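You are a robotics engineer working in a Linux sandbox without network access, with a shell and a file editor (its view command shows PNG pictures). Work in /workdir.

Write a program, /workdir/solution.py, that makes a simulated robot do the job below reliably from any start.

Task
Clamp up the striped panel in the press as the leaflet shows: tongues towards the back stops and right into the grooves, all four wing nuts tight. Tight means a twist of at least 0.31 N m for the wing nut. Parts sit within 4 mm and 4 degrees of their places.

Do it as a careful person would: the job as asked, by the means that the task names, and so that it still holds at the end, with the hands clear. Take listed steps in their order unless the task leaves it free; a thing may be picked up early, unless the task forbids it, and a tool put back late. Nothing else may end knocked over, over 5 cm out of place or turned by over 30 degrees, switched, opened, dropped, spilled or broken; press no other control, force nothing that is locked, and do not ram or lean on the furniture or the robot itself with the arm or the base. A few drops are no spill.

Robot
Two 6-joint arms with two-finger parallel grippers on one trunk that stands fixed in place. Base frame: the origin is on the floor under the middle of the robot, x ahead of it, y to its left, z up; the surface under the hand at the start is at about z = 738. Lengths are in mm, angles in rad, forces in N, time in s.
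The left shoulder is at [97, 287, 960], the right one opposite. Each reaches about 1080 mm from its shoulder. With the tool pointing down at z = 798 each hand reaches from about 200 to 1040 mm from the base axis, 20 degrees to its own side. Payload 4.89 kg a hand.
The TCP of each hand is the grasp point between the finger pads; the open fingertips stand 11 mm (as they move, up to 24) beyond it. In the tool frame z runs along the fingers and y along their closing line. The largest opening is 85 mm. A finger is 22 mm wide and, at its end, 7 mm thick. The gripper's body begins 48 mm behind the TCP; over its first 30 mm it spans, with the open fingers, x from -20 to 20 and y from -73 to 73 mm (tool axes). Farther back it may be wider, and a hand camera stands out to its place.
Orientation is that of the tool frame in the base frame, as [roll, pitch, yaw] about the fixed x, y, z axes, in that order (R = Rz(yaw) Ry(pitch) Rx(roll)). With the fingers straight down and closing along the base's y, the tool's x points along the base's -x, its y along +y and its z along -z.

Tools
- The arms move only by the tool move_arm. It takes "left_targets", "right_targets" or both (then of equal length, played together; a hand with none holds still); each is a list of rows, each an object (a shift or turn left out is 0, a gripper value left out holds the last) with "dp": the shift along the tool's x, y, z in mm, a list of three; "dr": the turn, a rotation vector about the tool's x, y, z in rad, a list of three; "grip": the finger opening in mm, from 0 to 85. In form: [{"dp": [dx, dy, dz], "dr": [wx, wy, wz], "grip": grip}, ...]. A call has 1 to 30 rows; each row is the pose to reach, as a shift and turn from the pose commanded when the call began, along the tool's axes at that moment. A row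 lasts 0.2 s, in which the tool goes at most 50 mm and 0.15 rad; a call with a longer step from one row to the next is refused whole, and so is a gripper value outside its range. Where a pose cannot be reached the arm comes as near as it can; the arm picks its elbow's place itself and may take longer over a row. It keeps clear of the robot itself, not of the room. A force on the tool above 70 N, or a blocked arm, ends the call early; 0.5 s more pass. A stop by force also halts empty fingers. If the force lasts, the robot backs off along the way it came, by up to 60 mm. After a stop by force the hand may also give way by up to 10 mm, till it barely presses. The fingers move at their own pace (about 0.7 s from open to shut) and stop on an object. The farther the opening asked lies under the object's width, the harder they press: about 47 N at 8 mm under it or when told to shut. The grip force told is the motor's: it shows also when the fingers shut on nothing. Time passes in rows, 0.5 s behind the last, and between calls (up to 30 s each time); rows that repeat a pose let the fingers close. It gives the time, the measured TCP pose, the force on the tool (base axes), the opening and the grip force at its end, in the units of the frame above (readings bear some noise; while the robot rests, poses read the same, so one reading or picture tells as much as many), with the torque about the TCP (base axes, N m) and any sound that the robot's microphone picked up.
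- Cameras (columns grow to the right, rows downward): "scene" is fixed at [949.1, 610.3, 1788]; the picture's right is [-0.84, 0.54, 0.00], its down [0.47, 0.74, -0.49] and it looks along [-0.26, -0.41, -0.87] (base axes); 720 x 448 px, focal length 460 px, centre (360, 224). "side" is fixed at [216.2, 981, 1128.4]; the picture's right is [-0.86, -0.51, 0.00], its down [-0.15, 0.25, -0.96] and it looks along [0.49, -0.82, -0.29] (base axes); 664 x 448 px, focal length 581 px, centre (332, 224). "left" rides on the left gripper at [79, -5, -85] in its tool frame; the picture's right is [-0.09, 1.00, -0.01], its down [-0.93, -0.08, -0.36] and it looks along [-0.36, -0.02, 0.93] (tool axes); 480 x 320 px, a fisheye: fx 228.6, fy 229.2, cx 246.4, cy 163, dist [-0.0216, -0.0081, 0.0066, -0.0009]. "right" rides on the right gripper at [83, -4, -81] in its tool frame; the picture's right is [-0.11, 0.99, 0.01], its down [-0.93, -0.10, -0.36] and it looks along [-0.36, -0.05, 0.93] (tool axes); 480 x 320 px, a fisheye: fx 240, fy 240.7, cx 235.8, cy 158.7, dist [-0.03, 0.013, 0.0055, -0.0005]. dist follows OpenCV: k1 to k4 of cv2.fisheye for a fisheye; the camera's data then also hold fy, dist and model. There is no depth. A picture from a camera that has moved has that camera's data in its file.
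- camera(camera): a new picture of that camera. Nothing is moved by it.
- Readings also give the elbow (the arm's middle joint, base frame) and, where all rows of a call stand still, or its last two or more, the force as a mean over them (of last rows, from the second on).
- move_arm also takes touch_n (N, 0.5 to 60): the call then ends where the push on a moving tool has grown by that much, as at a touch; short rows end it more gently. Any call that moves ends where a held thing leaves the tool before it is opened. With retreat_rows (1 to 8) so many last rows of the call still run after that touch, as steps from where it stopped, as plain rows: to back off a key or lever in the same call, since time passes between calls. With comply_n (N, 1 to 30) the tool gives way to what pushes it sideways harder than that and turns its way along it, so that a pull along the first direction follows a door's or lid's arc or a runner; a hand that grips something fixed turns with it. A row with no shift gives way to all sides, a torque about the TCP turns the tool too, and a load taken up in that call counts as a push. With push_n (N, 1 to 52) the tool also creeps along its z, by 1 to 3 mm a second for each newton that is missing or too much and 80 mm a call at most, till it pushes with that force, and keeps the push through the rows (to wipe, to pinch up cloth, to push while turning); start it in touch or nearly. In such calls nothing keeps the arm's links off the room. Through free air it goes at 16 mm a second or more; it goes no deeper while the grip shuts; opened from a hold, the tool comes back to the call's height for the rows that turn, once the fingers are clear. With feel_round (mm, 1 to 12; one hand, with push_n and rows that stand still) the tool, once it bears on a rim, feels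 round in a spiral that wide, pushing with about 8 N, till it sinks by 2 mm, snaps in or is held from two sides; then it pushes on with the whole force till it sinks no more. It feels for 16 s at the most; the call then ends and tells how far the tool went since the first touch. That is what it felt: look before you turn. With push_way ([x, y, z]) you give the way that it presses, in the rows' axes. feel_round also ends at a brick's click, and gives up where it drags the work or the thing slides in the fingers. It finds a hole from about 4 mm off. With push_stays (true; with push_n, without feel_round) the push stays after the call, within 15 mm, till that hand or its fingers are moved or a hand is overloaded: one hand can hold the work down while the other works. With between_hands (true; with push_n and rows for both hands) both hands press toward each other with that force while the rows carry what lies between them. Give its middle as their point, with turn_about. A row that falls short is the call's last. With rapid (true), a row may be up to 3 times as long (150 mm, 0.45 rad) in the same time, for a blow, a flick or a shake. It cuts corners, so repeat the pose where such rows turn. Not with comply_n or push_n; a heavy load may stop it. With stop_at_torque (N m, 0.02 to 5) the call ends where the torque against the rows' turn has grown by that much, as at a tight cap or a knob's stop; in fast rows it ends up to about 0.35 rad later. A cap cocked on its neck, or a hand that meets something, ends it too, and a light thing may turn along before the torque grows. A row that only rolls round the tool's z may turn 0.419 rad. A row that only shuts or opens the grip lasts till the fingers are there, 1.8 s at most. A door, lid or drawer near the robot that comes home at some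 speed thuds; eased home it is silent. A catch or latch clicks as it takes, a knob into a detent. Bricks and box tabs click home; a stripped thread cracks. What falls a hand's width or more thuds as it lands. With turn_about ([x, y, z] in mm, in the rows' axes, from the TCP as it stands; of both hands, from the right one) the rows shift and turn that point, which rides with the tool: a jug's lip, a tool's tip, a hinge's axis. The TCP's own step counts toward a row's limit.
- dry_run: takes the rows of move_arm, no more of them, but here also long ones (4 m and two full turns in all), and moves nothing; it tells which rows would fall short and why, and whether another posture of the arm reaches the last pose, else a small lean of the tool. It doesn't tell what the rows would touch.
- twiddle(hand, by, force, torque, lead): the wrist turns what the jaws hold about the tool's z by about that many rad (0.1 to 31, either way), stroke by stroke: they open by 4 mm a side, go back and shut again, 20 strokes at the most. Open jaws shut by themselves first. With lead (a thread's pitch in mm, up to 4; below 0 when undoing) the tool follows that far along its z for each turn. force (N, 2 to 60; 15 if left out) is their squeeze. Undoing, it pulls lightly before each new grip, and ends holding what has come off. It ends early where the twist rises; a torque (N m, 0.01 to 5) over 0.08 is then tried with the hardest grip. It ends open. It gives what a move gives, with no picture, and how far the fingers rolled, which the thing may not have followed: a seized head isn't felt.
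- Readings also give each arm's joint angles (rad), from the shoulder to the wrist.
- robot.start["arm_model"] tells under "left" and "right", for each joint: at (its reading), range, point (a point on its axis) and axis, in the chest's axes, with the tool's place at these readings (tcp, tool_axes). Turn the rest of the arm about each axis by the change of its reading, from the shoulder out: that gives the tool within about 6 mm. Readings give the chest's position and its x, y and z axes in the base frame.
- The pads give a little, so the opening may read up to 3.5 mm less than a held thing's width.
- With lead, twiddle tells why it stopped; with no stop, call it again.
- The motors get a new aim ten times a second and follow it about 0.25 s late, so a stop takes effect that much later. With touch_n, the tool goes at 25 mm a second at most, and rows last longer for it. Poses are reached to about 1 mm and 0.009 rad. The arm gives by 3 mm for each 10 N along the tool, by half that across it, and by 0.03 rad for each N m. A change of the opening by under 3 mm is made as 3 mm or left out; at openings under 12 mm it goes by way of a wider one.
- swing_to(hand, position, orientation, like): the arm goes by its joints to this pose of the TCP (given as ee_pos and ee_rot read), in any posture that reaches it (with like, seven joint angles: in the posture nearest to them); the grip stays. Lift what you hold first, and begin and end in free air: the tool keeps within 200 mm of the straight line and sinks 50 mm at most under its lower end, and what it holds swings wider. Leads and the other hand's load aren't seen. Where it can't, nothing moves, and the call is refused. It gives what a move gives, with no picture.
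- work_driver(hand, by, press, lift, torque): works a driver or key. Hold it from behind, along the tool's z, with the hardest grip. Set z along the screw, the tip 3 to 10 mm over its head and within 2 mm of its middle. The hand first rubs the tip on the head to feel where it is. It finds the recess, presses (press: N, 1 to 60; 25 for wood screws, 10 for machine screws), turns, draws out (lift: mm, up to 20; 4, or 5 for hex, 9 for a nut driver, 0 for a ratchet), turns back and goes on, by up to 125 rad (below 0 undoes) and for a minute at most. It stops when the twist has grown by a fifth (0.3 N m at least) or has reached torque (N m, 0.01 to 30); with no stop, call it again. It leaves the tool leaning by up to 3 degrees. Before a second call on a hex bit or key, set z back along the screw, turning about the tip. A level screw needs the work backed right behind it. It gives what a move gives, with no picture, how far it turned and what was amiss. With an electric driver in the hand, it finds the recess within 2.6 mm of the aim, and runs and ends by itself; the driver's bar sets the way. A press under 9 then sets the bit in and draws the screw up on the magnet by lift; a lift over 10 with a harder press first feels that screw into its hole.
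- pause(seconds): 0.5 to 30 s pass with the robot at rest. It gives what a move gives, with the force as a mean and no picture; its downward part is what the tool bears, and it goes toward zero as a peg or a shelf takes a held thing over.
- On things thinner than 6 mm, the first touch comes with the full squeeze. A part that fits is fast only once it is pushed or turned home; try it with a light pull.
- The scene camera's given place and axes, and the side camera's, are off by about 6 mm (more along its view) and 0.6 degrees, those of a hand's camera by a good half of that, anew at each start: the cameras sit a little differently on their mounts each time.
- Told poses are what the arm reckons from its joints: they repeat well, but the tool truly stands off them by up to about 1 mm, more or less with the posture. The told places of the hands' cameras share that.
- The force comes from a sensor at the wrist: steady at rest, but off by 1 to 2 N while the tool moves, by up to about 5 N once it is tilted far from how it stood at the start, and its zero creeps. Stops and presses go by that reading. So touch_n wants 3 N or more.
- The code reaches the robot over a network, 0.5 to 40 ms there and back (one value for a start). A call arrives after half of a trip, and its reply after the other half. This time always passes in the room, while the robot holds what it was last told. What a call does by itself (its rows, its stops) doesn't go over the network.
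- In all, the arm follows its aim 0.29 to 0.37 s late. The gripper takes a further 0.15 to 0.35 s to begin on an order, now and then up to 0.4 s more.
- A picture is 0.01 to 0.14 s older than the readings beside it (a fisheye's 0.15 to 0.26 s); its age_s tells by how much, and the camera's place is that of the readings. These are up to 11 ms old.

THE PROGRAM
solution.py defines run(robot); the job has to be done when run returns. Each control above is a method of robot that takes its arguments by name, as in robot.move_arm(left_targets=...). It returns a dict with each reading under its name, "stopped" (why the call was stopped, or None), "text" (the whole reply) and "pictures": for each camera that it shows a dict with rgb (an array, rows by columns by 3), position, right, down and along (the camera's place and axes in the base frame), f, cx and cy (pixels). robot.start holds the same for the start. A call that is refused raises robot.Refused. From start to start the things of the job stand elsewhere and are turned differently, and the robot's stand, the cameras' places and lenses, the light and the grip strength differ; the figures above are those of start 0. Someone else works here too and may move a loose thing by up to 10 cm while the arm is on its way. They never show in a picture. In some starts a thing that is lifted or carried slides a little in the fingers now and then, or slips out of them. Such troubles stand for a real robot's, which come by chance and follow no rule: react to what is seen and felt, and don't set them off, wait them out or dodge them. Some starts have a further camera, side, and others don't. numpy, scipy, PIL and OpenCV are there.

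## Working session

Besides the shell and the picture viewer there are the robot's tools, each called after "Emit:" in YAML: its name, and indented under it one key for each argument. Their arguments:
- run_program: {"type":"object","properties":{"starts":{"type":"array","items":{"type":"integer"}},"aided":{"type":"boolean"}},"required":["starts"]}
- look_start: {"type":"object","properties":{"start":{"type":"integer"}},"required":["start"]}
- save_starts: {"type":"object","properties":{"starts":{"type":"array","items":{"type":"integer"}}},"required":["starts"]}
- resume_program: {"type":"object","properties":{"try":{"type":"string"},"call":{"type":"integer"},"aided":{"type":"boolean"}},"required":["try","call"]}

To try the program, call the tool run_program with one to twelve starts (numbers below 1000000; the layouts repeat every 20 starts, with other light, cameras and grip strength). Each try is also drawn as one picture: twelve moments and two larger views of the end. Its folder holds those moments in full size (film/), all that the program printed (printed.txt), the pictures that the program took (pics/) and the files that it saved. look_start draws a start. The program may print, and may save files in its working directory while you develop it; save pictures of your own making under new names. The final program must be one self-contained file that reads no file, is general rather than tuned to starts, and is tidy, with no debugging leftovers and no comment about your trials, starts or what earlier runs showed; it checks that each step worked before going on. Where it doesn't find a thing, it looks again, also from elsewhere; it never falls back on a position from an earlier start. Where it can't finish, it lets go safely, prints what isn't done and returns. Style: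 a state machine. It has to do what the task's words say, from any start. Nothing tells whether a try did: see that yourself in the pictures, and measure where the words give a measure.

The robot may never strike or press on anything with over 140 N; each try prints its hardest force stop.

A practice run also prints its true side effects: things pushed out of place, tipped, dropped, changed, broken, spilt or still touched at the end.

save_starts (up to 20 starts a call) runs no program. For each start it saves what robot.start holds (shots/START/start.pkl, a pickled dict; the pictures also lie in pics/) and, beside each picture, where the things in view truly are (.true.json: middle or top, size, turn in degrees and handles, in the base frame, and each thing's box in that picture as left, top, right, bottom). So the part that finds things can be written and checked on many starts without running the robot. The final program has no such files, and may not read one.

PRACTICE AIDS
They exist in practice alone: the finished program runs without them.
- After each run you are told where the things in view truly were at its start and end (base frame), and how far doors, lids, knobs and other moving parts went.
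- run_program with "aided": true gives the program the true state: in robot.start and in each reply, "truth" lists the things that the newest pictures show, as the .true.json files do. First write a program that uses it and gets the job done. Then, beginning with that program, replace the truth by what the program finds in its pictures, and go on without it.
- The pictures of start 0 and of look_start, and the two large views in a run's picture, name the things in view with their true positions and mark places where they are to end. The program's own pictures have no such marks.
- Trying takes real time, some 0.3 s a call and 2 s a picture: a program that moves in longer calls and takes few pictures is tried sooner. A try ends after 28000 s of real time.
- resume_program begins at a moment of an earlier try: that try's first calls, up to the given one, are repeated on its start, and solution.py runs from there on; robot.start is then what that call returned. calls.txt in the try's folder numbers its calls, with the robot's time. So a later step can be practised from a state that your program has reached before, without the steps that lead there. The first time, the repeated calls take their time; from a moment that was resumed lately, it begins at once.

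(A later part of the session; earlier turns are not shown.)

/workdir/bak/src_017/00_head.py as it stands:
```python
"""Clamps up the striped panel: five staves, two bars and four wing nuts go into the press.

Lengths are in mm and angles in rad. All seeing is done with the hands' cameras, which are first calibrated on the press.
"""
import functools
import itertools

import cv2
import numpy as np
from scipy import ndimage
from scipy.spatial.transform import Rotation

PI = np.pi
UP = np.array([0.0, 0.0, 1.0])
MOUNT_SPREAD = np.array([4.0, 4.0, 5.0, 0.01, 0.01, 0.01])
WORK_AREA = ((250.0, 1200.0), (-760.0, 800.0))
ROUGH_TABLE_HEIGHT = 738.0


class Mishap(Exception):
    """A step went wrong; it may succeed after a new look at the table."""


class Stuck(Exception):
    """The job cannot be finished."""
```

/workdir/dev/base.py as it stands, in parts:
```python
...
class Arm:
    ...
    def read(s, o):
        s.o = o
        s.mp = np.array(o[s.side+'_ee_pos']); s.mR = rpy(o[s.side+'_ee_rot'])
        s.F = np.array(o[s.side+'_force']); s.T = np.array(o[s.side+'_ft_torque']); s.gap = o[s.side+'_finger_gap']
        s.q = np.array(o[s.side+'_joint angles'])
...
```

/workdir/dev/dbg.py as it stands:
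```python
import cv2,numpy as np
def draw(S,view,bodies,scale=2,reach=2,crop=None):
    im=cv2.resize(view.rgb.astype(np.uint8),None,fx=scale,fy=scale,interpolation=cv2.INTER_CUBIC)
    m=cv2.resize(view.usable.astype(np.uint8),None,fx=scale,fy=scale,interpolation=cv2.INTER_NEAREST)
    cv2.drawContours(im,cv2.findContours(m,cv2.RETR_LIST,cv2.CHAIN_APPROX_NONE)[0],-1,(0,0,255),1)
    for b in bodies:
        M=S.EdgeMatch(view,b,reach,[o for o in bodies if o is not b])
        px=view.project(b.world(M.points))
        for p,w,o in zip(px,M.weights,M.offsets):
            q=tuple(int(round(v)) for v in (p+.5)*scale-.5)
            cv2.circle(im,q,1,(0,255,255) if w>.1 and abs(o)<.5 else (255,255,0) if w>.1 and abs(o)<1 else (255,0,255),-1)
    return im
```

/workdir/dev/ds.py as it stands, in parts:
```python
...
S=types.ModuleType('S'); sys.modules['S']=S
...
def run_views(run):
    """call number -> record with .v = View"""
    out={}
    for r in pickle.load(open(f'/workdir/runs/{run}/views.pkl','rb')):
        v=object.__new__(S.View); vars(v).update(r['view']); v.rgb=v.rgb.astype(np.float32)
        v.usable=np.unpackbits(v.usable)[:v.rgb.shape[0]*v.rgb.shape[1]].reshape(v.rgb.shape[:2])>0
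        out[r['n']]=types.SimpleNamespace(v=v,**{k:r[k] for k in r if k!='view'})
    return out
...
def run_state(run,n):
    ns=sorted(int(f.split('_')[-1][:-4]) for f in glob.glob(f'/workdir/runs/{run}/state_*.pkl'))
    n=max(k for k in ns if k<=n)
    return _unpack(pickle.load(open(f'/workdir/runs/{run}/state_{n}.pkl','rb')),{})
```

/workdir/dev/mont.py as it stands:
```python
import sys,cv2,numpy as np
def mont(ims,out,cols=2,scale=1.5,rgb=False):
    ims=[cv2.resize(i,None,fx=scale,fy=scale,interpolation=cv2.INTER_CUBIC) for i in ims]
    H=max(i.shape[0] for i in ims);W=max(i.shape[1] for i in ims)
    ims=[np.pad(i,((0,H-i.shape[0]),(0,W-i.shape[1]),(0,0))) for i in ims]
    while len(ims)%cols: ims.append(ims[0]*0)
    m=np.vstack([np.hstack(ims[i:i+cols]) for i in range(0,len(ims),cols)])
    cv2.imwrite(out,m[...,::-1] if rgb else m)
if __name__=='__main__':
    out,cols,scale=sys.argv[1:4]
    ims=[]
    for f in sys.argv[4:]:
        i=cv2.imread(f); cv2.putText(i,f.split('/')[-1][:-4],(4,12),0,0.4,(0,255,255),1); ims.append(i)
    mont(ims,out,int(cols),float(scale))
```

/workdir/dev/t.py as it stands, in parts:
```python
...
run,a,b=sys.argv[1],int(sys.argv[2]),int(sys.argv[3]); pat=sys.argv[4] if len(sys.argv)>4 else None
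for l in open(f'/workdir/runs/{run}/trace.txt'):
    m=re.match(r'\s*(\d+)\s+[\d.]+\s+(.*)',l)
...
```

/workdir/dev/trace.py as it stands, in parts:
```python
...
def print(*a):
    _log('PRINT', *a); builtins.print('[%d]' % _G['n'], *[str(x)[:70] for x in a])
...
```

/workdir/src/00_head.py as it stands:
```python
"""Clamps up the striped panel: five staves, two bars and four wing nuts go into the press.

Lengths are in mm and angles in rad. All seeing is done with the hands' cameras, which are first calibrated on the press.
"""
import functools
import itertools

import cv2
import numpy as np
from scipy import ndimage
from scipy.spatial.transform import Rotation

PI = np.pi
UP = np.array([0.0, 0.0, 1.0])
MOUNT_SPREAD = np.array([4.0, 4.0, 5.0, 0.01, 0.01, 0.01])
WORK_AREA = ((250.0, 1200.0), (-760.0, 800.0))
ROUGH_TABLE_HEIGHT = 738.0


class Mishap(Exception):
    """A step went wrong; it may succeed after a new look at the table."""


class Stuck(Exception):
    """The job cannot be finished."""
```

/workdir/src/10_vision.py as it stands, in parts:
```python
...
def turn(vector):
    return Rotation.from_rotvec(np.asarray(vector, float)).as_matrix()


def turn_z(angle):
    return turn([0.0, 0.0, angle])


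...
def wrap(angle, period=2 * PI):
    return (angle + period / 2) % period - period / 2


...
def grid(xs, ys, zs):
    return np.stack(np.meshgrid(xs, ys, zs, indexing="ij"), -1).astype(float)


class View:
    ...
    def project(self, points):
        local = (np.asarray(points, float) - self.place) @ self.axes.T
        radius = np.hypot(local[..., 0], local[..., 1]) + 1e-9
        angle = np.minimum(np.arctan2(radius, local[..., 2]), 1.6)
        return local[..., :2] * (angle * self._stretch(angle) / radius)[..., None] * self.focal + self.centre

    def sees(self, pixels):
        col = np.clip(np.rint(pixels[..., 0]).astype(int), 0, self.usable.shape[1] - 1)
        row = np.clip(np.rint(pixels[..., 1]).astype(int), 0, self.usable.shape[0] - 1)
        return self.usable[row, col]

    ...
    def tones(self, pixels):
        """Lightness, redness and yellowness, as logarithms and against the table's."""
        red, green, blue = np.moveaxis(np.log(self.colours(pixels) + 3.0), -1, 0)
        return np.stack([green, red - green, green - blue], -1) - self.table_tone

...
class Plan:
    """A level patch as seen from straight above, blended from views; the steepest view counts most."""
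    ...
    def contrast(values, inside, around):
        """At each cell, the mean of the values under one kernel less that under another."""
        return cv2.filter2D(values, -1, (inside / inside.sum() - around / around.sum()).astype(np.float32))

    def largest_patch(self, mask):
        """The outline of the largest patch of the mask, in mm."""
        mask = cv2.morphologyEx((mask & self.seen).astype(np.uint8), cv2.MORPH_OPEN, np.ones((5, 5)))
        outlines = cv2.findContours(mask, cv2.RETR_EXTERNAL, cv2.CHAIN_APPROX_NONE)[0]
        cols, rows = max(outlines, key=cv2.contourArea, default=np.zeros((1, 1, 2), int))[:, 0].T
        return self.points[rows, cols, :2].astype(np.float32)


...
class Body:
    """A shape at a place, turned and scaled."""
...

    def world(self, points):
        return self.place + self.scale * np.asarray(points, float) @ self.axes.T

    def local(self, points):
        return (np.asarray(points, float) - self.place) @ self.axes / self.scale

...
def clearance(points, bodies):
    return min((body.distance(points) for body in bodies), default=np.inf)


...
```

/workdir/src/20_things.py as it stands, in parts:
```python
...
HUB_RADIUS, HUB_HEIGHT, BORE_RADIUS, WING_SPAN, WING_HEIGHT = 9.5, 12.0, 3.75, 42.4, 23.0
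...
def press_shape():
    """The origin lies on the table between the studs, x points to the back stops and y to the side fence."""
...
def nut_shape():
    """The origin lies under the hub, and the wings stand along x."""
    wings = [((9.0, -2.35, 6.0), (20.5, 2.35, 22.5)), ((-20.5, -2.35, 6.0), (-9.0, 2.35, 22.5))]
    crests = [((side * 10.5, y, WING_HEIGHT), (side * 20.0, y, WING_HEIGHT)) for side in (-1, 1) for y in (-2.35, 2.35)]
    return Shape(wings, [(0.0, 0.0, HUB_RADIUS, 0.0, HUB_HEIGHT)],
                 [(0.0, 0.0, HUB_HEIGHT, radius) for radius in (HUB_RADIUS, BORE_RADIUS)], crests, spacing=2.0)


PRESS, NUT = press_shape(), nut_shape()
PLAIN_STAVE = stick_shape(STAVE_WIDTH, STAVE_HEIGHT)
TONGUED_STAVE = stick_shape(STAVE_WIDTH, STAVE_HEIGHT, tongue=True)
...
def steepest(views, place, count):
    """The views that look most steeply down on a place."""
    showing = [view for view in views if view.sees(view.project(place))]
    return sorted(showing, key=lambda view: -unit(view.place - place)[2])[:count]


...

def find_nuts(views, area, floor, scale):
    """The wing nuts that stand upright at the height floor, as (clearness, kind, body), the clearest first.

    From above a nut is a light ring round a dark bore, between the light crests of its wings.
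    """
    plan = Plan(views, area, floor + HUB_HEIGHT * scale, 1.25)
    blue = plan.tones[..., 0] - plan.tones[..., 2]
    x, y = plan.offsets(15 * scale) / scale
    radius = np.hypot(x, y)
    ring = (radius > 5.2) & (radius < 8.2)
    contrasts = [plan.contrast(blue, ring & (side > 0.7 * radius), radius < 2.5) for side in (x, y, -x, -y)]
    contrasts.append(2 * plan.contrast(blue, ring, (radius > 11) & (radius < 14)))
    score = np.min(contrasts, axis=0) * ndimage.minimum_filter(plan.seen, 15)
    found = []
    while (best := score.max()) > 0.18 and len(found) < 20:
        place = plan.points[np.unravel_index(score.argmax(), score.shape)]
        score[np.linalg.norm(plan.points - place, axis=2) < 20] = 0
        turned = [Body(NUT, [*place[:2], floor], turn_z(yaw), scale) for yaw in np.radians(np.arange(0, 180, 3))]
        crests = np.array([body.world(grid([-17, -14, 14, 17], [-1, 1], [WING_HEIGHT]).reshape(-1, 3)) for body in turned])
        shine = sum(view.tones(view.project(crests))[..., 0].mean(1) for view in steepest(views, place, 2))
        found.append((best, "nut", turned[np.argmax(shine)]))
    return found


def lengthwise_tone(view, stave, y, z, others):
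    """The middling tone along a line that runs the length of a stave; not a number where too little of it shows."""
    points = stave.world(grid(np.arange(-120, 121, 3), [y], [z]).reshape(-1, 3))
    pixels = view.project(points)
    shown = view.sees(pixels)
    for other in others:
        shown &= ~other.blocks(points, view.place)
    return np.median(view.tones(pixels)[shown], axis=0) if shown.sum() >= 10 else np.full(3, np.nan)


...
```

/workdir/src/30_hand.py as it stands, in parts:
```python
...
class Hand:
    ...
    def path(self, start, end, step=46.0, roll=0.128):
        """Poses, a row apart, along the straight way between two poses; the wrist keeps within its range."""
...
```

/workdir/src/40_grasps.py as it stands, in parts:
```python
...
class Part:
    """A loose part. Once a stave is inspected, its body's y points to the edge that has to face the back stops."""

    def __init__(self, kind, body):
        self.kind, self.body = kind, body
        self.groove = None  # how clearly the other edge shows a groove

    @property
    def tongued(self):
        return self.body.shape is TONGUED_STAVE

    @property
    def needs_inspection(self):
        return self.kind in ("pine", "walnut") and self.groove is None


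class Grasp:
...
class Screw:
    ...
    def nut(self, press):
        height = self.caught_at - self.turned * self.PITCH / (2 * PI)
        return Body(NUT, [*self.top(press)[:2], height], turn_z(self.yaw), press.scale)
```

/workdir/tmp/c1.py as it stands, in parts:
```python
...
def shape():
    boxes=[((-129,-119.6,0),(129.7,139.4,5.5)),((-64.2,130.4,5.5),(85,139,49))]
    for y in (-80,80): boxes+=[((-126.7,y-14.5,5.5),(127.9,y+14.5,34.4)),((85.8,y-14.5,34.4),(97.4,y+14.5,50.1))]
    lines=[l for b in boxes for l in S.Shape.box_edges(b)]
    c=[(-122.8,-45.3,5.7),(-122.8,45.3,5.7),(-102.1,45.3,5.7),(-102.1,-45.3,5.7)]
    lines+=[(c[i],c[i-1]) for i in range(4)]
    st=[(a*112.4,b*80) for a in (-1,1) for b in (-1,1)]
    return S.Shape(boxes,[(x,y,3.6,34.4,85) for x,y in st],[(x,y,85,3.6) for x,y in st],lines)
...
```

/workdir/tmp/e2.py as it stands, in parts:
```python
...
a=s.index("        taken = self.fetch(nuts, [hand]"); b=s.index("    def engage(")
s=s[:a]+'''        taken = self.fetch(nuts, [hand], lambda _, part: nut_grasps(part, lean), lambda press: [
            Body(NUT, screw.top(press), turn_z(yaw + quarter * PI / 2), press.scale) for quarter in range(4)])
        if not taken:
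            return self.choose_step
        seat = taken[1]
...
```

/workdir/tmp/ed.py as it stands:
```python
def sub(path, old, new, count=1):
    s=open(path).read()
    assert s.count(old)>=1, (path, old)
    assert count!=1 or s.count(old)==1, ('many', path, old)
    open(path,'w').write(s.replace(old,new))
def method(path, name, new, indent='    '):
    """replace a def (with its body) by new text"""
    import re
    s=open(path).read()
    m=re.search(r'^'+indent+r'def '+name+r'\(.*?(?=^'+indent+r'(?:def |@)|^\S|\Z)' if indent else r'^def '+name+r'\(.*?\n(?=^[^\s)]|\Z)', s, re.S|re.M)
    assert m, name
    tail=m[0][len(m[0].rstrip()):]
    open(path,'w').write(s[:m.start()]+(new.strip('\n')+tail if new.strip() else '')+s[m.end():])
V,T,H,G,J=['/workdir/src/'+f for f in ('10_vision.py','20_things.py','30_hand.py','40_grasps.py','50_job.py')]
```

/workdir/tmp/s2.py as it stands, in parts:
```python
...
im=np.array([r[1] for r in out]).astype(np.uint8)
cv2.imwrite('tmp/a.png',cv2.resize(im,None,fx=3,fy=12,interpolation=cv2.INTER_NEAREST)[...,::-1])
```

Emit:
run_program:
  starts: [70,71,72,73,75]
  aided: true

```text
start 70: the program ran to its end; ended at 281 s after 151 calls; force stops 0; side effects: none; picture: runs/019_start70/film.png
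truly, at the start (base frame, mm): grooved pine stave middle [846.0, 383.0, 751.0], turned 164.0 degrees; walnut stave middle [699.0, 187.0, 751.0], turned -15.0 degrees; middle pine stave middle [785.0, 245.0, 751.0], turned -9.0 degrees; walnut stave middle [887.0, 492.0, 751.0], turned -22.0 degrees; tongued pine stave middle [802.0, 327.0, 751.0], turned -20.0 degrees; red clamp bar middle [632.0, -161.0, 752.0], turned -8.0 degrees; red clamp bar middle [683.0, -252.0, 752.0], turned -1.0 degrees; wing nut middle [658.0, -341.0, 752.0], turned -113.0 degrees; wing nut middle [735.0, -364.0, 752.0], turned -130.0 degrees; wing nut middle [548.0, -496.0, 752.0], turned -144.0 degrees; wing nut middle [772.0, -472.0, 752.0], turned 28.0 degrees
truly, at the end (base frame, mm): grooved pine stave middle [846.0, 383.0, 751.0], turned 164.0 degrees; walnut stave middle [699.0, 187.0, 751.0], turned -15.0 degrees; middle pine stave middle [785.0, 245.0, 751.0], turned -9.0 degrees; walnut stave middle [887.0, 492.0, 751.0], turned -22.0 degrees; tongued pine stave middle [802.0, 327.0, 751.0], turned -20.0 degrees; red clamp bar middle [632.0, -161.0, 752.0], turned -8.0 degrees; red clamp bar middle [683.0, -251.0, 752.0], turned -2.0 degrees; wing nut middle [424.0, -119.0, 749.0], turned 52.0 degrees; wing nut middle [564.0, 150.0, 752.0], turned -99.0 degrees; wing nut middle [673.0, -44.0, 758.0], turned 179.0 degrees; wing nut middle [585.0, -285.0, 752.0], turned -135.0 degrees; panel leaflet middle [1006.0, -200.0, 878.0], turned -107.0 degrees

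start 71: the program ran to its end; ended at 283 s after 151 calls; force stops 0; side effects: pp nut2 was dropped, not set down; picture: runs/019_start71/film.png
truly, at the start (base frame, mm): grooved pine stave middle [658.0, 370.0, 745.0], turned 179.0 degrees; walnut stave middle [557.0, 257.0, 745.0], turned -176.0 degrees; middle pine stave middle [628.0, 163.0, 745.0], turned -176.0 degrees; walnut stave middle [708.0, 465.0, 745.0], turned 170.0 degrees; tongued pine stave middle [730.0, 312.0, 745.0], turned -6.0 degrees; red clamp bar middle [532.0, -257.0, 746.0], turned -175.0 degrees; red clamp bar middle [471.0, -429.0, 746.0], turned 71.0 degrees; wing nut middle [738.0, -330.0, 747.0], turned 108.0 degrees; wing nut middle [769.0, -267.0, 747.0], turned 96.0 degrees; wing nut middle [797.0, -371.0, 747.0], turned 18.0 degrees; wing nut middle [711.0, -417.0, 747.0], turned 129.0 degrees
truly, at the end (base frame, mm): grooved pine stave middle [658.0, 370.0, 745.0], turned 179.0 degrees; walnut stave middle [557.0, 257.0, 745.0], turned -176.0 degrees; middle pine stave middle [628.0, 163.0, 745.0], turned -176.0 degrees; walnut stave middle [708.0, 465.0, 745.0], turned 170.0 degrees; tongued pine stave middle [730.0, 312.0, 745.0], turned -6.0 degrees; red clamp bar middle [532.0, -257.0, 746.0], turned -175.0 degrees; red clamp bar middle [471.0, -429.0, 746.0], turned 71.0 degrees; wing nut middle [450.0, 125.0, 747.0], turned -89.0 degrees; wing nut middle [442.0, -114.0, 744.0], turned 29.0 degrees; wing nut middle [546.0, -365.0, 747.0], turned 60.0 degrees; wing nut middle [621.0, -47.0, 752.0], turned -20.0 degrees; panel leaflet middle [966.0, -52.0, 866.0], turned -79.0 degrees

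start 72: the program ran to its end; ended at 265 s after 145 calls; force stops 0; side effects: none; picture: runs/019_start72/film.png
truly, at the start (base frame, mm): grooved pine stave middle [565.0, 374.0, 758.0], turned -166.0 degrees; walnut stave middle [606.0, 525.0, 758.0], turned -5.0 degrees; middle pine stave middle [693.0, 297.0, 758.0], turned 5.0 degrees; walnut stave middle [550.0, -130.0, 758.0], turned 174.0 degrees; tongued pine stave middle [696.0, -58.0, 758.0], turned -172.0 degrees; red clamp bar middle [673.0, 458.0, 759.0], turned 179.0 degrees; red clamp bar middle [555.0, 631.0, 759.0], turned -173.0 degrees; wing nut middle [508.0, -231.0, 760.0], turned -41.0 degrees; wing nut middle [584.0, -218.0, 760.0], turned 21.0 degrees; wing nut middle [562.0, -310.0, 760.0], turned -109.0 degrees; wing nut middle [626.0, -292.0, 760.0], turned 9.0 degrees
truly, at the end (base frame, mm): grooved pine stave middle [565.0, 374.0, 758.0], turned -166.0 degrees; walnut stave middle [606.0, 525.0, 758.0], turned -5.0 degrees; middle pine stave middle [693.0, 297.0, 758.0], turned 5.0 degrees; walnut stave middle [550.0, -130.0, 758.0], turned 174.0 degrees; tongued pine stave middle [696.0, -58.0, 758.0], turned -172.0 degrees; red clamp bar middle [673.0, 458.0, 759.0], turned 179.0 degrees; red clamp bar middle [555.0, 631.0, 759.0], turned -173.0 degrees; wing nut middle [420.0, -198.0, 760.0], turned -44.0 degrees; wing nut middle [433.0, 115.0, 760.0], turned -34.0 degrees; wing nut middle [592.0, 81.0, 766.0], turned -178.0 degrees; wing nut middle [575.0, -402.0, 757.0], turned -14.0 degrees

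start 73: the program ran to its end; ended at 256 s after 149 calls; force stops 0; side effects: none; picture: runs/019_start73/film.png
truly, at the start (base frame, mm): grooved pine stave middle [656.0, 511.0, 743.0], turned 168.0 degrees; walnut stave middle [704.0, 319.0, 743.0], turned -167.0 degrees; middle pine stave middle [712.0, 251.0, 743.0], turned 7.0 degrees; walnut stave middle [717.0, 175.0, 743.0], turned 10.0 degrees; tongued pine stave middle [703.0, 386.0, 743.0], turned -170.0 degrees; red clamp bar middle [695.0, -162.0, 744.0], turned 6.0 degrees; red clamp bar middle [662.0, -294.0, 744.0], turned -151.0 degrees; wing nut middle [829.0, -379.0, 744.0], turned 19.0 degrees; wing nut middle [860.0, -259.0, 744.0], turned -106.0 degrees; wing nut middle [763.0, -438.0, 744.0], turned 17.0 degrees; wing nut middle [790.0, -498.0, 744.0], turned -177.0 degrees
truly, at the end (base frame, mm): grooved pine stave middle [656.0, 511.0, 743.0], turned 168.0 degrees; walnut stave middle [704.0, 319.0, 743.0], turned -167.0 degrees; middle pine stave middle [712.0, 251.0, 743.0], turned 7.0 degrees; walnut stave middle [717.0, 175.0, 743.0], turned 10.0 degrees; tongued pine stave middle [703.0, 386.0, 743.0], turned -170.0 degrees; red clamp bar middle [695.0, -162.0, 744.0], turned 6.0 degrees; red clamp bar middle [662.0, -293.0, 744.0], turned -151.0 degrees; wing nut middle [511.0, -57.0, 740.0], turned 105.0 degrees; wing nut middle [453.0, -75.0, 742.0], turned -87.0 degrees; wing nut middle [676.0, 0.0, 747.0], turned 19.0 degrees; wing nut middle [674.0, -412.0, 742.0], turned -66.0 degrees

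start 75: the program ran to its end; ended at 259 s after 143 calls; force stops 0; side effects: none; picture: runs/019_start75/film.png
truly, at the start (base frame, mm): grooved pine stave middle [810.0, 441.0, 748.0], turned 169.0 degrees; walnut stave middle [668.0, 203.0, 748.0], turned -177.0 degrees; middle pine stave middle [745.0, 266.0, 748.0], turned 0.0 degrees; walnut stave middle [844.0, 326.0, 748.0], turned 0.0 degrees; tongued pine stave middle [732.0, 546.0, 748.0], turned -22.0 degrees; red clamp bar middle [637.0, -164.0, 749.0], turned 5.0 degrees; red clamp bar middle [643.0, -232.0, 749.0], turned 2.0 degrees; wing nut middle [553.0, -319.0, 750.0], turned 25.0 degrees; wing nut middle [745.0, -303.0, 750.0], turned -62.0 degrees; wing nut middle [702.0, -367.0, 750.0], turned -87.0 degrees; wing nut middle [859.0, -339.0, 750.0], turned -9.0 degrees
truly, at the end (base frame, mm): grooved pine stave middle [810.0, 441.0, 748.0], turned 169.0 degrees; walnut stave middle [668.0, 203.0, 748.0], turned -177.0 degrees; middle pine stave middle [745.0, 266.0, 748.0], turned 0.0 degrees; walnut stave middle [844.0, 326.0, 748.0], turned 0.0 degrees; tongued pine stave middle [732.0, 546.0, 748.0], turned -22.0 degrees; red clamp bar middle [637.0, -164.0, 749.0], turned 5.0 degrees; red clamp bar middle [643.0, -232.0, 749.0], turned 2.0 degrees; wing nut middle [431.0, -117.0, 750.0], turned -17.0 degrees; wing nut middle [761.0, -363.0, 750.0], turned -63.0 degrees; wing nut middle [645.0, -15.0, 756.0], turned 155.0 degrees; wing nut middle [593.0, -471.0, 750.0], turned -167.0 degrees
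```

```bash
cd /workdir; cat > dev/drops.py <<'E'
import re,ast
from ds import *
def drops():
    for f in sorted(glob.glob('/workdir/runs/019_*')):
        run=f.split('/')[-1]; V=run_views(run); J=run_state(run,999)
        marks=[(int(m[1]),m[2]) for l in open(f+'/trace.txt') if (m:=re.match(r'\s*(\d+).*MARK (.*)',l))]+[(9999,'')]
        g=[(t,[V[n].v for n in V if a<n<=b]) for (a,t),(b,_) in zip(marks,marks[1:])]
        first=[V[n].v for n in sorted(V)[14:22]]
        yield run,J,first,g[0][1],[(ast.literal_eval(t[4:]),v) for t,v in g[1:]]
E
cat > tmp/a.py <<'E'
import sys; sys.path.insert(0,'dev')
from drops import *
ims=[]
def crop(v,c,h,k):
    x,y=np.rint(v.project(np.array(c))).astype(int); im=np.pad(v.rgb.astype(np.uint8),((h,h),(h,h),(0,0)))[y:y+2*h,x:x+2*h]
    return cv2.resize(im,(128,128),interpolation=cv2.INTER_CUBIC)
for run,J,first,sv,nuts in drops():
    print(run,[(t['tilt'],J.press.local(t['centre']).round().astype(int).tolist()) for t,v in nuts],[l.split(' X ')[1].strip() for l in open(f'runs/{run}/trace.txt') if ' X ' in l])
    for t,vs in nuts:
        if t['tilt']>5:
            ims+=[crop(S.steepest(sv,np.array(t['centre']),1)[0],t['centre'],24,0)]+[crop(v,t['centre'],44,0) for v in vs]
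            cv2.putText(ims[-5],f"{run[-2:]} {t['tilt']}",(2,12),0,.4,(255,255,0))
mont(ims,'tmp/a.png',10,1.15,True)
E
python3 tmp/a.py
```

```text
019_start70 [(123, [-287, -128, 8]), (0, [-191, 151, 11]), (0, [-58, -21, 17]), (180, [-108, -265, 11])] []
019_start71 [(0, [-241, 167, 11]), (90, [-252, -88, 7]), (0, [-144, -358, 11]), (0, [-60, -19, 16])] []
019_start72 [(0, [-231, -286, 11]), (0, [-212, 17, 11]), (0, [-59, -19, 17]), (90, [-85, -487, 8])] ['the nut is no longer where it was']
019_start73 [(123, [-233, -14, 7]), (90, [-292, -23, 9]), (123, [-63, 16, 14]), (90, [-129, -385, 9])] []
019_start75 [(0, [-253, -131, 12]), (0, [74, -337, 12]), (0, [-61, -19, 17]), (0, [-75, -450, 12])] ['the nut is no longer where it was']
```

View /workdir/tmp/a.png

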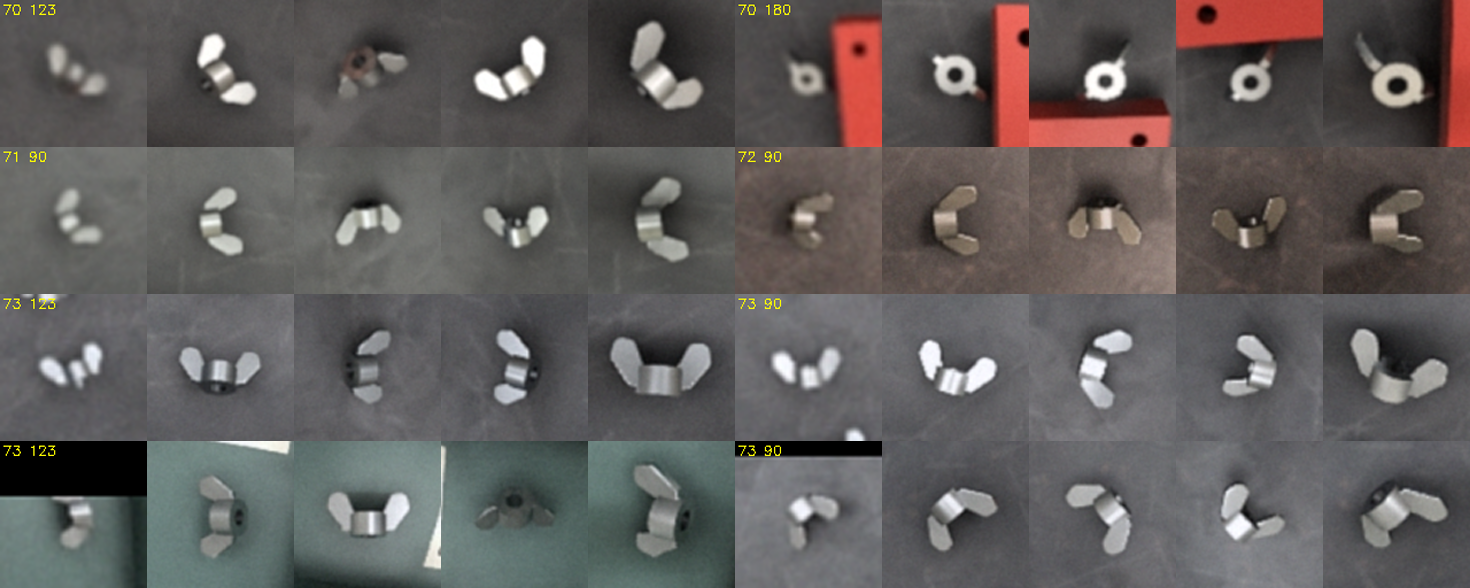

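```bash
cd /workdir && cat > tmp/e3.py <<'E'
from ed import *
sub(T,'''PRESS, NUT = press_shape(), nut_shape()
''','''def nut_mesh():
    """The corners of a nut, and its faces from one wing to the other as (corner numbers, outward direction)."""
    def prism(low, high):
        first, count, middle = len(corners), len(low), (low + high).mean(0) / 2
        corners.extend([*low, *high])
        sides = [[i, (i + 1) % count, (i + 1) % count + count, i + count] for i in range(count)]
        for face in (first + np.array(face) for face in [*sides, range(count), range(count, 2 * count)]):
            a, b, c = (corners[i] for i in face[:3])
            yield face, np.cross(b - a, c - a) * np.sign(np.cross(b - a, c - a) @ (a - middle))

    corners = []
    circle = np.array([turn_z(angle)[0] for angle in np.arange(14) * PI / 7])
    wing = np.array([(9, 0, 4.5), (13, 0, 4.5), (21.3, 0, 16), (20.5, 0, 21), (18, 0, 23), (12, 0, 23), (8, 0, 14)])
    wings = [list(prism(wing * [side, 1, 1] - [0, 2.35, 0], wing * [side, 1, 1] + [0, 2.35, 0])) for side in (-1, 1)]
    hub, bore = (list(prism(circle * radius, circle * radius + UP * HUB_HEIGHT)) for radius in (HUB_RADIUS, BORE_RADIUS))
    return np.array(corners), wings[0] + hub + bore[-2:] + wings[1]


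PRESS, NUT = press_shape(), nut_shape()
NUT_CORNERS, NUT_FACES = nut_mesh()
UPRIGHT, UPSIDE_DOWN = np.eye(3), turn([PI, 0, 0])
ON_ITS_SIDE = [turn([tilt, 0, 0]) @ turn_z(roll) for tilt, roll in ((2.147, 0), (PI / 2, 0), (PI / 2, 0.34), (PI / 2, -0.34))]
''')
s=open(T).read()
a=s.index("def find_nuts("); b=s.index("def lengthwise_tone(")
s=s[:a]+'''def resting_nut(place, attitude, yaw, scale):
    """A nut that lies in one of its stable attitudes, with its middle over a place on some level face."""
    axes = turn_z(yaw) @ attitude
    foot = place - scale * np.r_[axes[:2, 2] * WING_HEIGHT / 2, (NUT_CORNERS @ axes[2]).min()]
    return Body(NUT, foot, axes, scale)


def find_standing_nuts(views, area, floor, scale):
    """The nuts that stand at the height floor, as (clearness, body): each a light ring round a dark bore."""
    plan = Plan(views, area, floor + HUB_HEIGHT * scale, 1.25)
    blue = plan.tones[..., 0] - plan.tones[..., 2]
    x, y = plan.offsets(15 * scale) / scale
    radius = np.hypot(x, y)
    ring = (radius > 5.2) & (radius < 8.2)
    contrasts = [plan.contrast(blue, ring & (side > 0.7 * radius), radius < 2.5) for side in (x, y, -x, -y)]
    contrasts.append(2 * plan.contrast(blue, ring, (radius > 11) & (radius < 14)))
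    score = np.min(contrasts, axis=0) * ndimage.minimum_filter(plan.seen, 15)
    found = []
    for cell in plan.peaks(score, 0.18):
        place = np.r_[plan.points[cell][:2], floor]
        turned = [resting_nut(place, UPRIGHT, yaw, scale) for yaw in np.radians(np.arange(0, 180, 3))]
        crests = np.array([body.world(grid([-17, -14, 14, 17], [-1, 1], [WING_HEIGHT]).reshape(-1, 3)) for body in turned])
        shine = sum(view.tones(view.project(crests))[..., 0].mean(1) for view in steepest(views, place, 2))
        found.append((score[cell], turned[np.argmax(shine)]))
    return found


def find_lying_nuts(views, area, floor, scale):
    """The nuts that lie on their side at the height floor, as (clearness, body): each two light wings and a hub."""
    plan = Plan(views, area, floor + HUB_RADIUS * scale, 2.0)
    blue = plan.tones[..., 0] - plan.tones[..., 2]
    offsets = plan.offsets(30 * scale) / scale
    yaws, scores = np.arange(24) * PI / 12, []
    for yaw in yaws:
        x, y = np.tensordot(turn_z(-yaw)[:2, :2], offsets, 1)
        spots = np.array([np.hypot(x - 14.5, y + 3), np.hypot(x + 14.5, y + 3), np.hypot(x, y - 3)])
        around = (spots.min(0) > 9) & ((abs(x) > 14) | (abs(y - 5) > 8))
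        scores.append(np.min([plan.contrast(blue, spot < 4.5, around & (spot < 14)) for spot in spots], axis=0))
    score = 2 * np.max(scores, axis=0) * ndimage.minimum_filter(plan.seen, 19)
    return [(score[cell], resting_nut(np.r_[plan.points[cell][:2], floor], ON_ITS_SIDE[1],
                                      yaws[np.argmax([layer[cell] for layer in scores])], scale))
            for cell in plan.peaks(score, 0.18)]


class NutMatch:
    """Tells what share of all that stands out near a place is explained by a nut whose faces are each of one colour."""

    def __init__(self, views, place):
        self.patches = []
        for view in steepest(views, place, 3):
            middle = view.project(place)
            radius = int(36 * view.focal[0] / np.linalg.norm(view.place - place))
            pixels = np.rint(middle) + np.moveaxis(np.mgrid[-radius:radius + 1, -radius:radius + 1][::-1], 0, -1)
            ground = cv2.medianBlur(view.rgb.astype(np.uint8), 2 * int(0.7 * radius) + 1)
            ground = cv2.remap(ground, pixels.astype(np.float32), None, cv2.INTER_NEAREST)
            used = view.sees(pixels) & (np.linalg.norm(pixels - middle, axis=2) < radius)
            colours = np.log(view.colours(pixels)[used] + 40.0)
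            oddness = np.sum((colours - np.log(ground[used] + 40.0)) ** 2, axis=1)
            self.patches.append((view, pixels[0, 0], used, colours, oddness))

    def share(self, nut):
        shares = []
        for view, origin, used, colours, oddness in self.patches:
            eye, labels = nut.local(view.place), np.zeros(used.shape, np.uint8)
            corners = np.rint((view.project(nut.world(NUT_CORNERS)) - origin) * 16).astype(np.int32)
            for label, (face, outwards) in enumerate(NUT_FACES[::1 if eye[0] > 0 else -1], 1):
                if (eye - NUT_CORNERS[face[0]]) @ outwards > 0:
                    cv2.fillConvexPoly(labels, corners[face], label, shift=4)
            covered = labels[used] > 0
            labels, colours = labels[used][covered], colours[covered]
            even = sum(np.bincount(labels, channel) ** 2 / np.maximum(np.bincount(labels), 1) for channel in colours.T)
            shares.append((oddness[covered].sum() - np.sum(colours ** 2) + even.sum()) / oddness.sum())
        return sum(shares) / max(len(shares), 1)

    def fit(self, guess):
        """Slides and turns a nut about the upright until it fits best; gives it with its share."""
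        def moved(change):
            spin = turn_z(change[2] / 15)
            return Body(NUT, guess.middle + [*change[:2], 0] + spin @ (guess.place - guess.middle), spin @ guess.axes, guess.scale)

        best = optimize.minimize(lambda change: -self.share(moved(change)), np.zeros(3), method="Nelder-Mead",
                                 options={"initial_simplex": 2.5 * np.eye(4, 3), "xatol": 0.15, "fatol": 0.01})
        return moved(best.x), -best.fun


def identify_nut(views, place, scale):
    """The nut that lies near a place on a level face, in whatever attitude, and how well it fits."""
    area = [(middle - 32, middle + 32) for middle in place[:2]]
    guesses = [resting_nut(place, UPRIGHT, 0.0, scale)]
    guesses += [body for _, body in find_standing_nuts(views, area, place[2], scale)[:1]]
    for _, body in find_standing_nuts(views, area, place[2] + (WING_HEIGHT - HUB_HEIGHT) * scale, scale)[:1]:
        guesses += [resting_nut(np.r_[body.place[:2], place[2]], UPSIDE_DOWN, yaw, scale) for yaw in np.arange(6) * PI / 6]
    for _, body in find_lying_nuts(views, area, place[2], scale)[:1]:
        guesses += [resting_nut(np.r_[body.middle[:2], place[2]], attitude, body.yaw + yaw, scale)
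                    for attitude in ON_ITS_SIDE for yaw in (0, PI)]
    return max(map(NutMatch(views, place + UP * HUB_HEIGHT).fit, guesses), key=lambda found: found[1])


'''+s[b:]
open(T,'w').write(s)
sub(V,'''    def largest_patch(self, mask):''','''    def peaks(self, score, least):
        """The cells that score best within 20 mm round them, the best first."""
        rows, cols = np.nonzero((score > least) & (score == ndimage.maximum_filter(score, int(40 / self.pixel))))
        return sorted(zip(rows, cols), key=lambda cell: -score[cell])[:30]

    def largest_patch(self, mask):''')
sub(V,'''    def world(self, points):''','''    @property
    def middle(self):
        return self.world((self.shape.solids[:, 0].min(0) + self.shape.solids[:, 1].max(0)) / 2)

    @property
    def tilt(self):
        return float(np.arccos(np.clip(self.axes[2, 2], -1, 1)))

    def world(self, points):''')
sub('/workdir/src/00_head.py','from scipy import ndimage','from scipy import ndimage, optimize')
E
cd tmp && python3 e3.py && cd .. && cat > tmp/n1.py <<'E'
import sys; sys.path.insert(0,'dev')
from drops import *
rng=np.random.default_rng(0)
for run,J,first,sv,nuts in drops():
    sc=J.press.scale; tz=J.press.place[2]; t0=time.time()
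    C=[(c,b,'s') for c,b in S.find_standing_nuts(sv,S.WORK_AREA,tz,sc)]+[(c,b,'l') for c,b in S.find_lying_nuts(sv,S.WORK_AREA,tz,sc)]
    C.sort(key=lambda e:-e[0]); taken=[J.press,J.leaflet]+[p.body for p in J.loose if p.kind!='nut']; o=[]
    for c,b,k in C:
        if S.clearance(b.middle,taken)>8:
            taken.append(b); tr=[t for t,_ in nuts if np.linalg.norm(b.middle-t['centre'])<15]
            o.append(f"{k}{c:.2f}"+(f"*{tr[0]['tilt']}" if tr else '@%d,%d'%tuple(J.press.local(b.place)[:2])))
    print(run,'%.1fs'%(time.time()-t0),' '.join(o[:12]))
    for t,vs in nuts:
        c=np.array(t['centre']); fl=tz+(5.5*sc if t['foot_top_z'][0]>tz+3 and abs(J.press.local(c)[:2]).max()<130 else 0)
        t0=time.time(); b,sh=S.identify_nut(vs[:3],np.r_[c[:2]+rng.normal(0,3,2),fl],sc); t1=time.time()-t0
        f=[S.identify_nut(vs[:3],np.r_[c[:2]+d,fl],sc)[1] for d in([-60,0],[0,-60])]
        print('   ',t['tilt'],round(np.degrees(b.tilt)),'%.2f'%sh,(b.middle-c).round(1),round(np.degrees(S.wrap(b.yaw-np.radians(t['yaw']),np.pi))),'near %.2f'%S.NutMatch(vs[3:],b.middle).fit(b)[1],'false',np.round(f,2),'%.1fs'%t1)
E
python3 tmp/n1.py
```

```text
019_start70 2.5s l1.31@-464,-163 l1.29@-206,-746 l1.24@-489,72 l1.23@-208,-679 l1.16@-265,635 l1.15@-390,701 l1.12@190,-633 l1.11@-316,636 l1.09@-395,751 l1.06@30,-633 l1.03*123 l0.94@-186,635
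    123 123 0.72 [ 0.7 -1.1 -0.1] 1 near 0.83 false [0.12 0.1 ] 0.3s
    0 0 0.73 [-0.7 -0.1 -0.1] 1 near 0.78 false [0.09 0.03] 0.6s
    0 0 0.41 [-0.2  0.2 -0.5] 0 near 0.24 false [0.49 0.31] 0.5s
    180 180 0.44 [-0.6  0.2  0.4] 20 near 0.41 false [0.07 0.09] 0.6s
019_start71 2.3s l1.58@-312,857 l1.31@-433,-86 l1.26@-294,801 l1.12@-332,743 l1.07@188,698 l1.07@30,-698 l1.04@-245,-773 l1.03@-362,806 l1.01@-12,-698 l0.96*90 l0.94@152,-700 l0.93@-66,-699
    0 0 0.59 [0.9 1.  0.5] 0 near 0.65 false [0.07 0.13] 0.6s
    90 90 0.76 [ 1.1 -0.7  1.9] -2 near 0.55 false [0.14 0.12] 0.3s
    0 0 0.33 [0.2 0.4 0.5] 1 near 0.43 false [0.28 0.12] 0.5s
    0 0 0.39 [0.6 0.2 0.7] -1 near 0.59 false [0.42 0.25] 0.5s
019_start72 2.3s l1.29@212,631 l1.20@57,630 s1.10*0 l1.09@-130,630 l0.96@-43,630 l0.94@-216,630 l0.93@-245,630 l0.93@-162,-760 l0.92@169,630 l0.88@474,-144 l0.86@338,-210 l0.85@-212,-751
    0 0 0.46 [-0.3  0.5 -0.1] -1 near 0.54 false [0.09 0.12] 0.6s
    0 0 0.54 [ 0.3  0.3 -0.1] 0 near 0.68 false [0.11 0.15] 0.5s
    0 0 0.36 [-0.4 -0.  -0.4] 0 near 0.37 false [0.46 0.24] 0.5s
    90 90 0.47 [ 0.5 -4.7  1. ] -85 near 0.42 false [0.11 0.23] 0.4s
019_start73 2.3s l1.56*123 l1.31*90 l1.22@-112,-734 l1.17@84,-642 l1.16@-382,715 l1.15@-274,763 l1.13@-376,679 l1.08@-245,-640 l1.02@-100,-645 l1.01@-322,738 l1.01@410,-268 l1.00@-286,-691
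    123 123 0.65 [ 1.6 -0.2  1.2] 0 near 0.51 false [0.76 0.16] 0.3s
    90 90 0.75 [1.7 0.2 0.3] 0 near 0.57 false [0.08 0.14] 0.3s
    123 123 0.47 [ 0.3  0.1 -5.8] 7 near 0.47 false [0.42 0.37] 0.3s
    90 90 0.71 [-1.2 -0.1  0.3] 0 near 0.71 false [0.07 0.09] 0.3s
019_start75 2.2s l1.66@-427,86 l1.17@-262,613 l1.12@-351,663 l1.11@-377,-143 l1.08@118,611 l1.08@-208,-663 l1.06@-362,722 l1.06@-207,-695 l1.05@-304,611 l1.03@-202,612 l1.03@-93,613 l0.99@-147,613
    0 0 0.65 [-0.1  0.5 -0.4] 1 near 0.68 false [0.06 0.19] 0.5s
    0 0 0.61 [ 0.2 -0.3 -0.4] -1 near 0.76 false [0.12 0.08] 0.5s
    0 0 0.52 [ 0.5 -0.1 -0.6] -1 near 0.65 false [0.46 0.33] 0.5s
    0 0 0.49 [ 0.8  0.1 -0.4] 0 near 0.49 false [0.14 0.13] 0.5s
```

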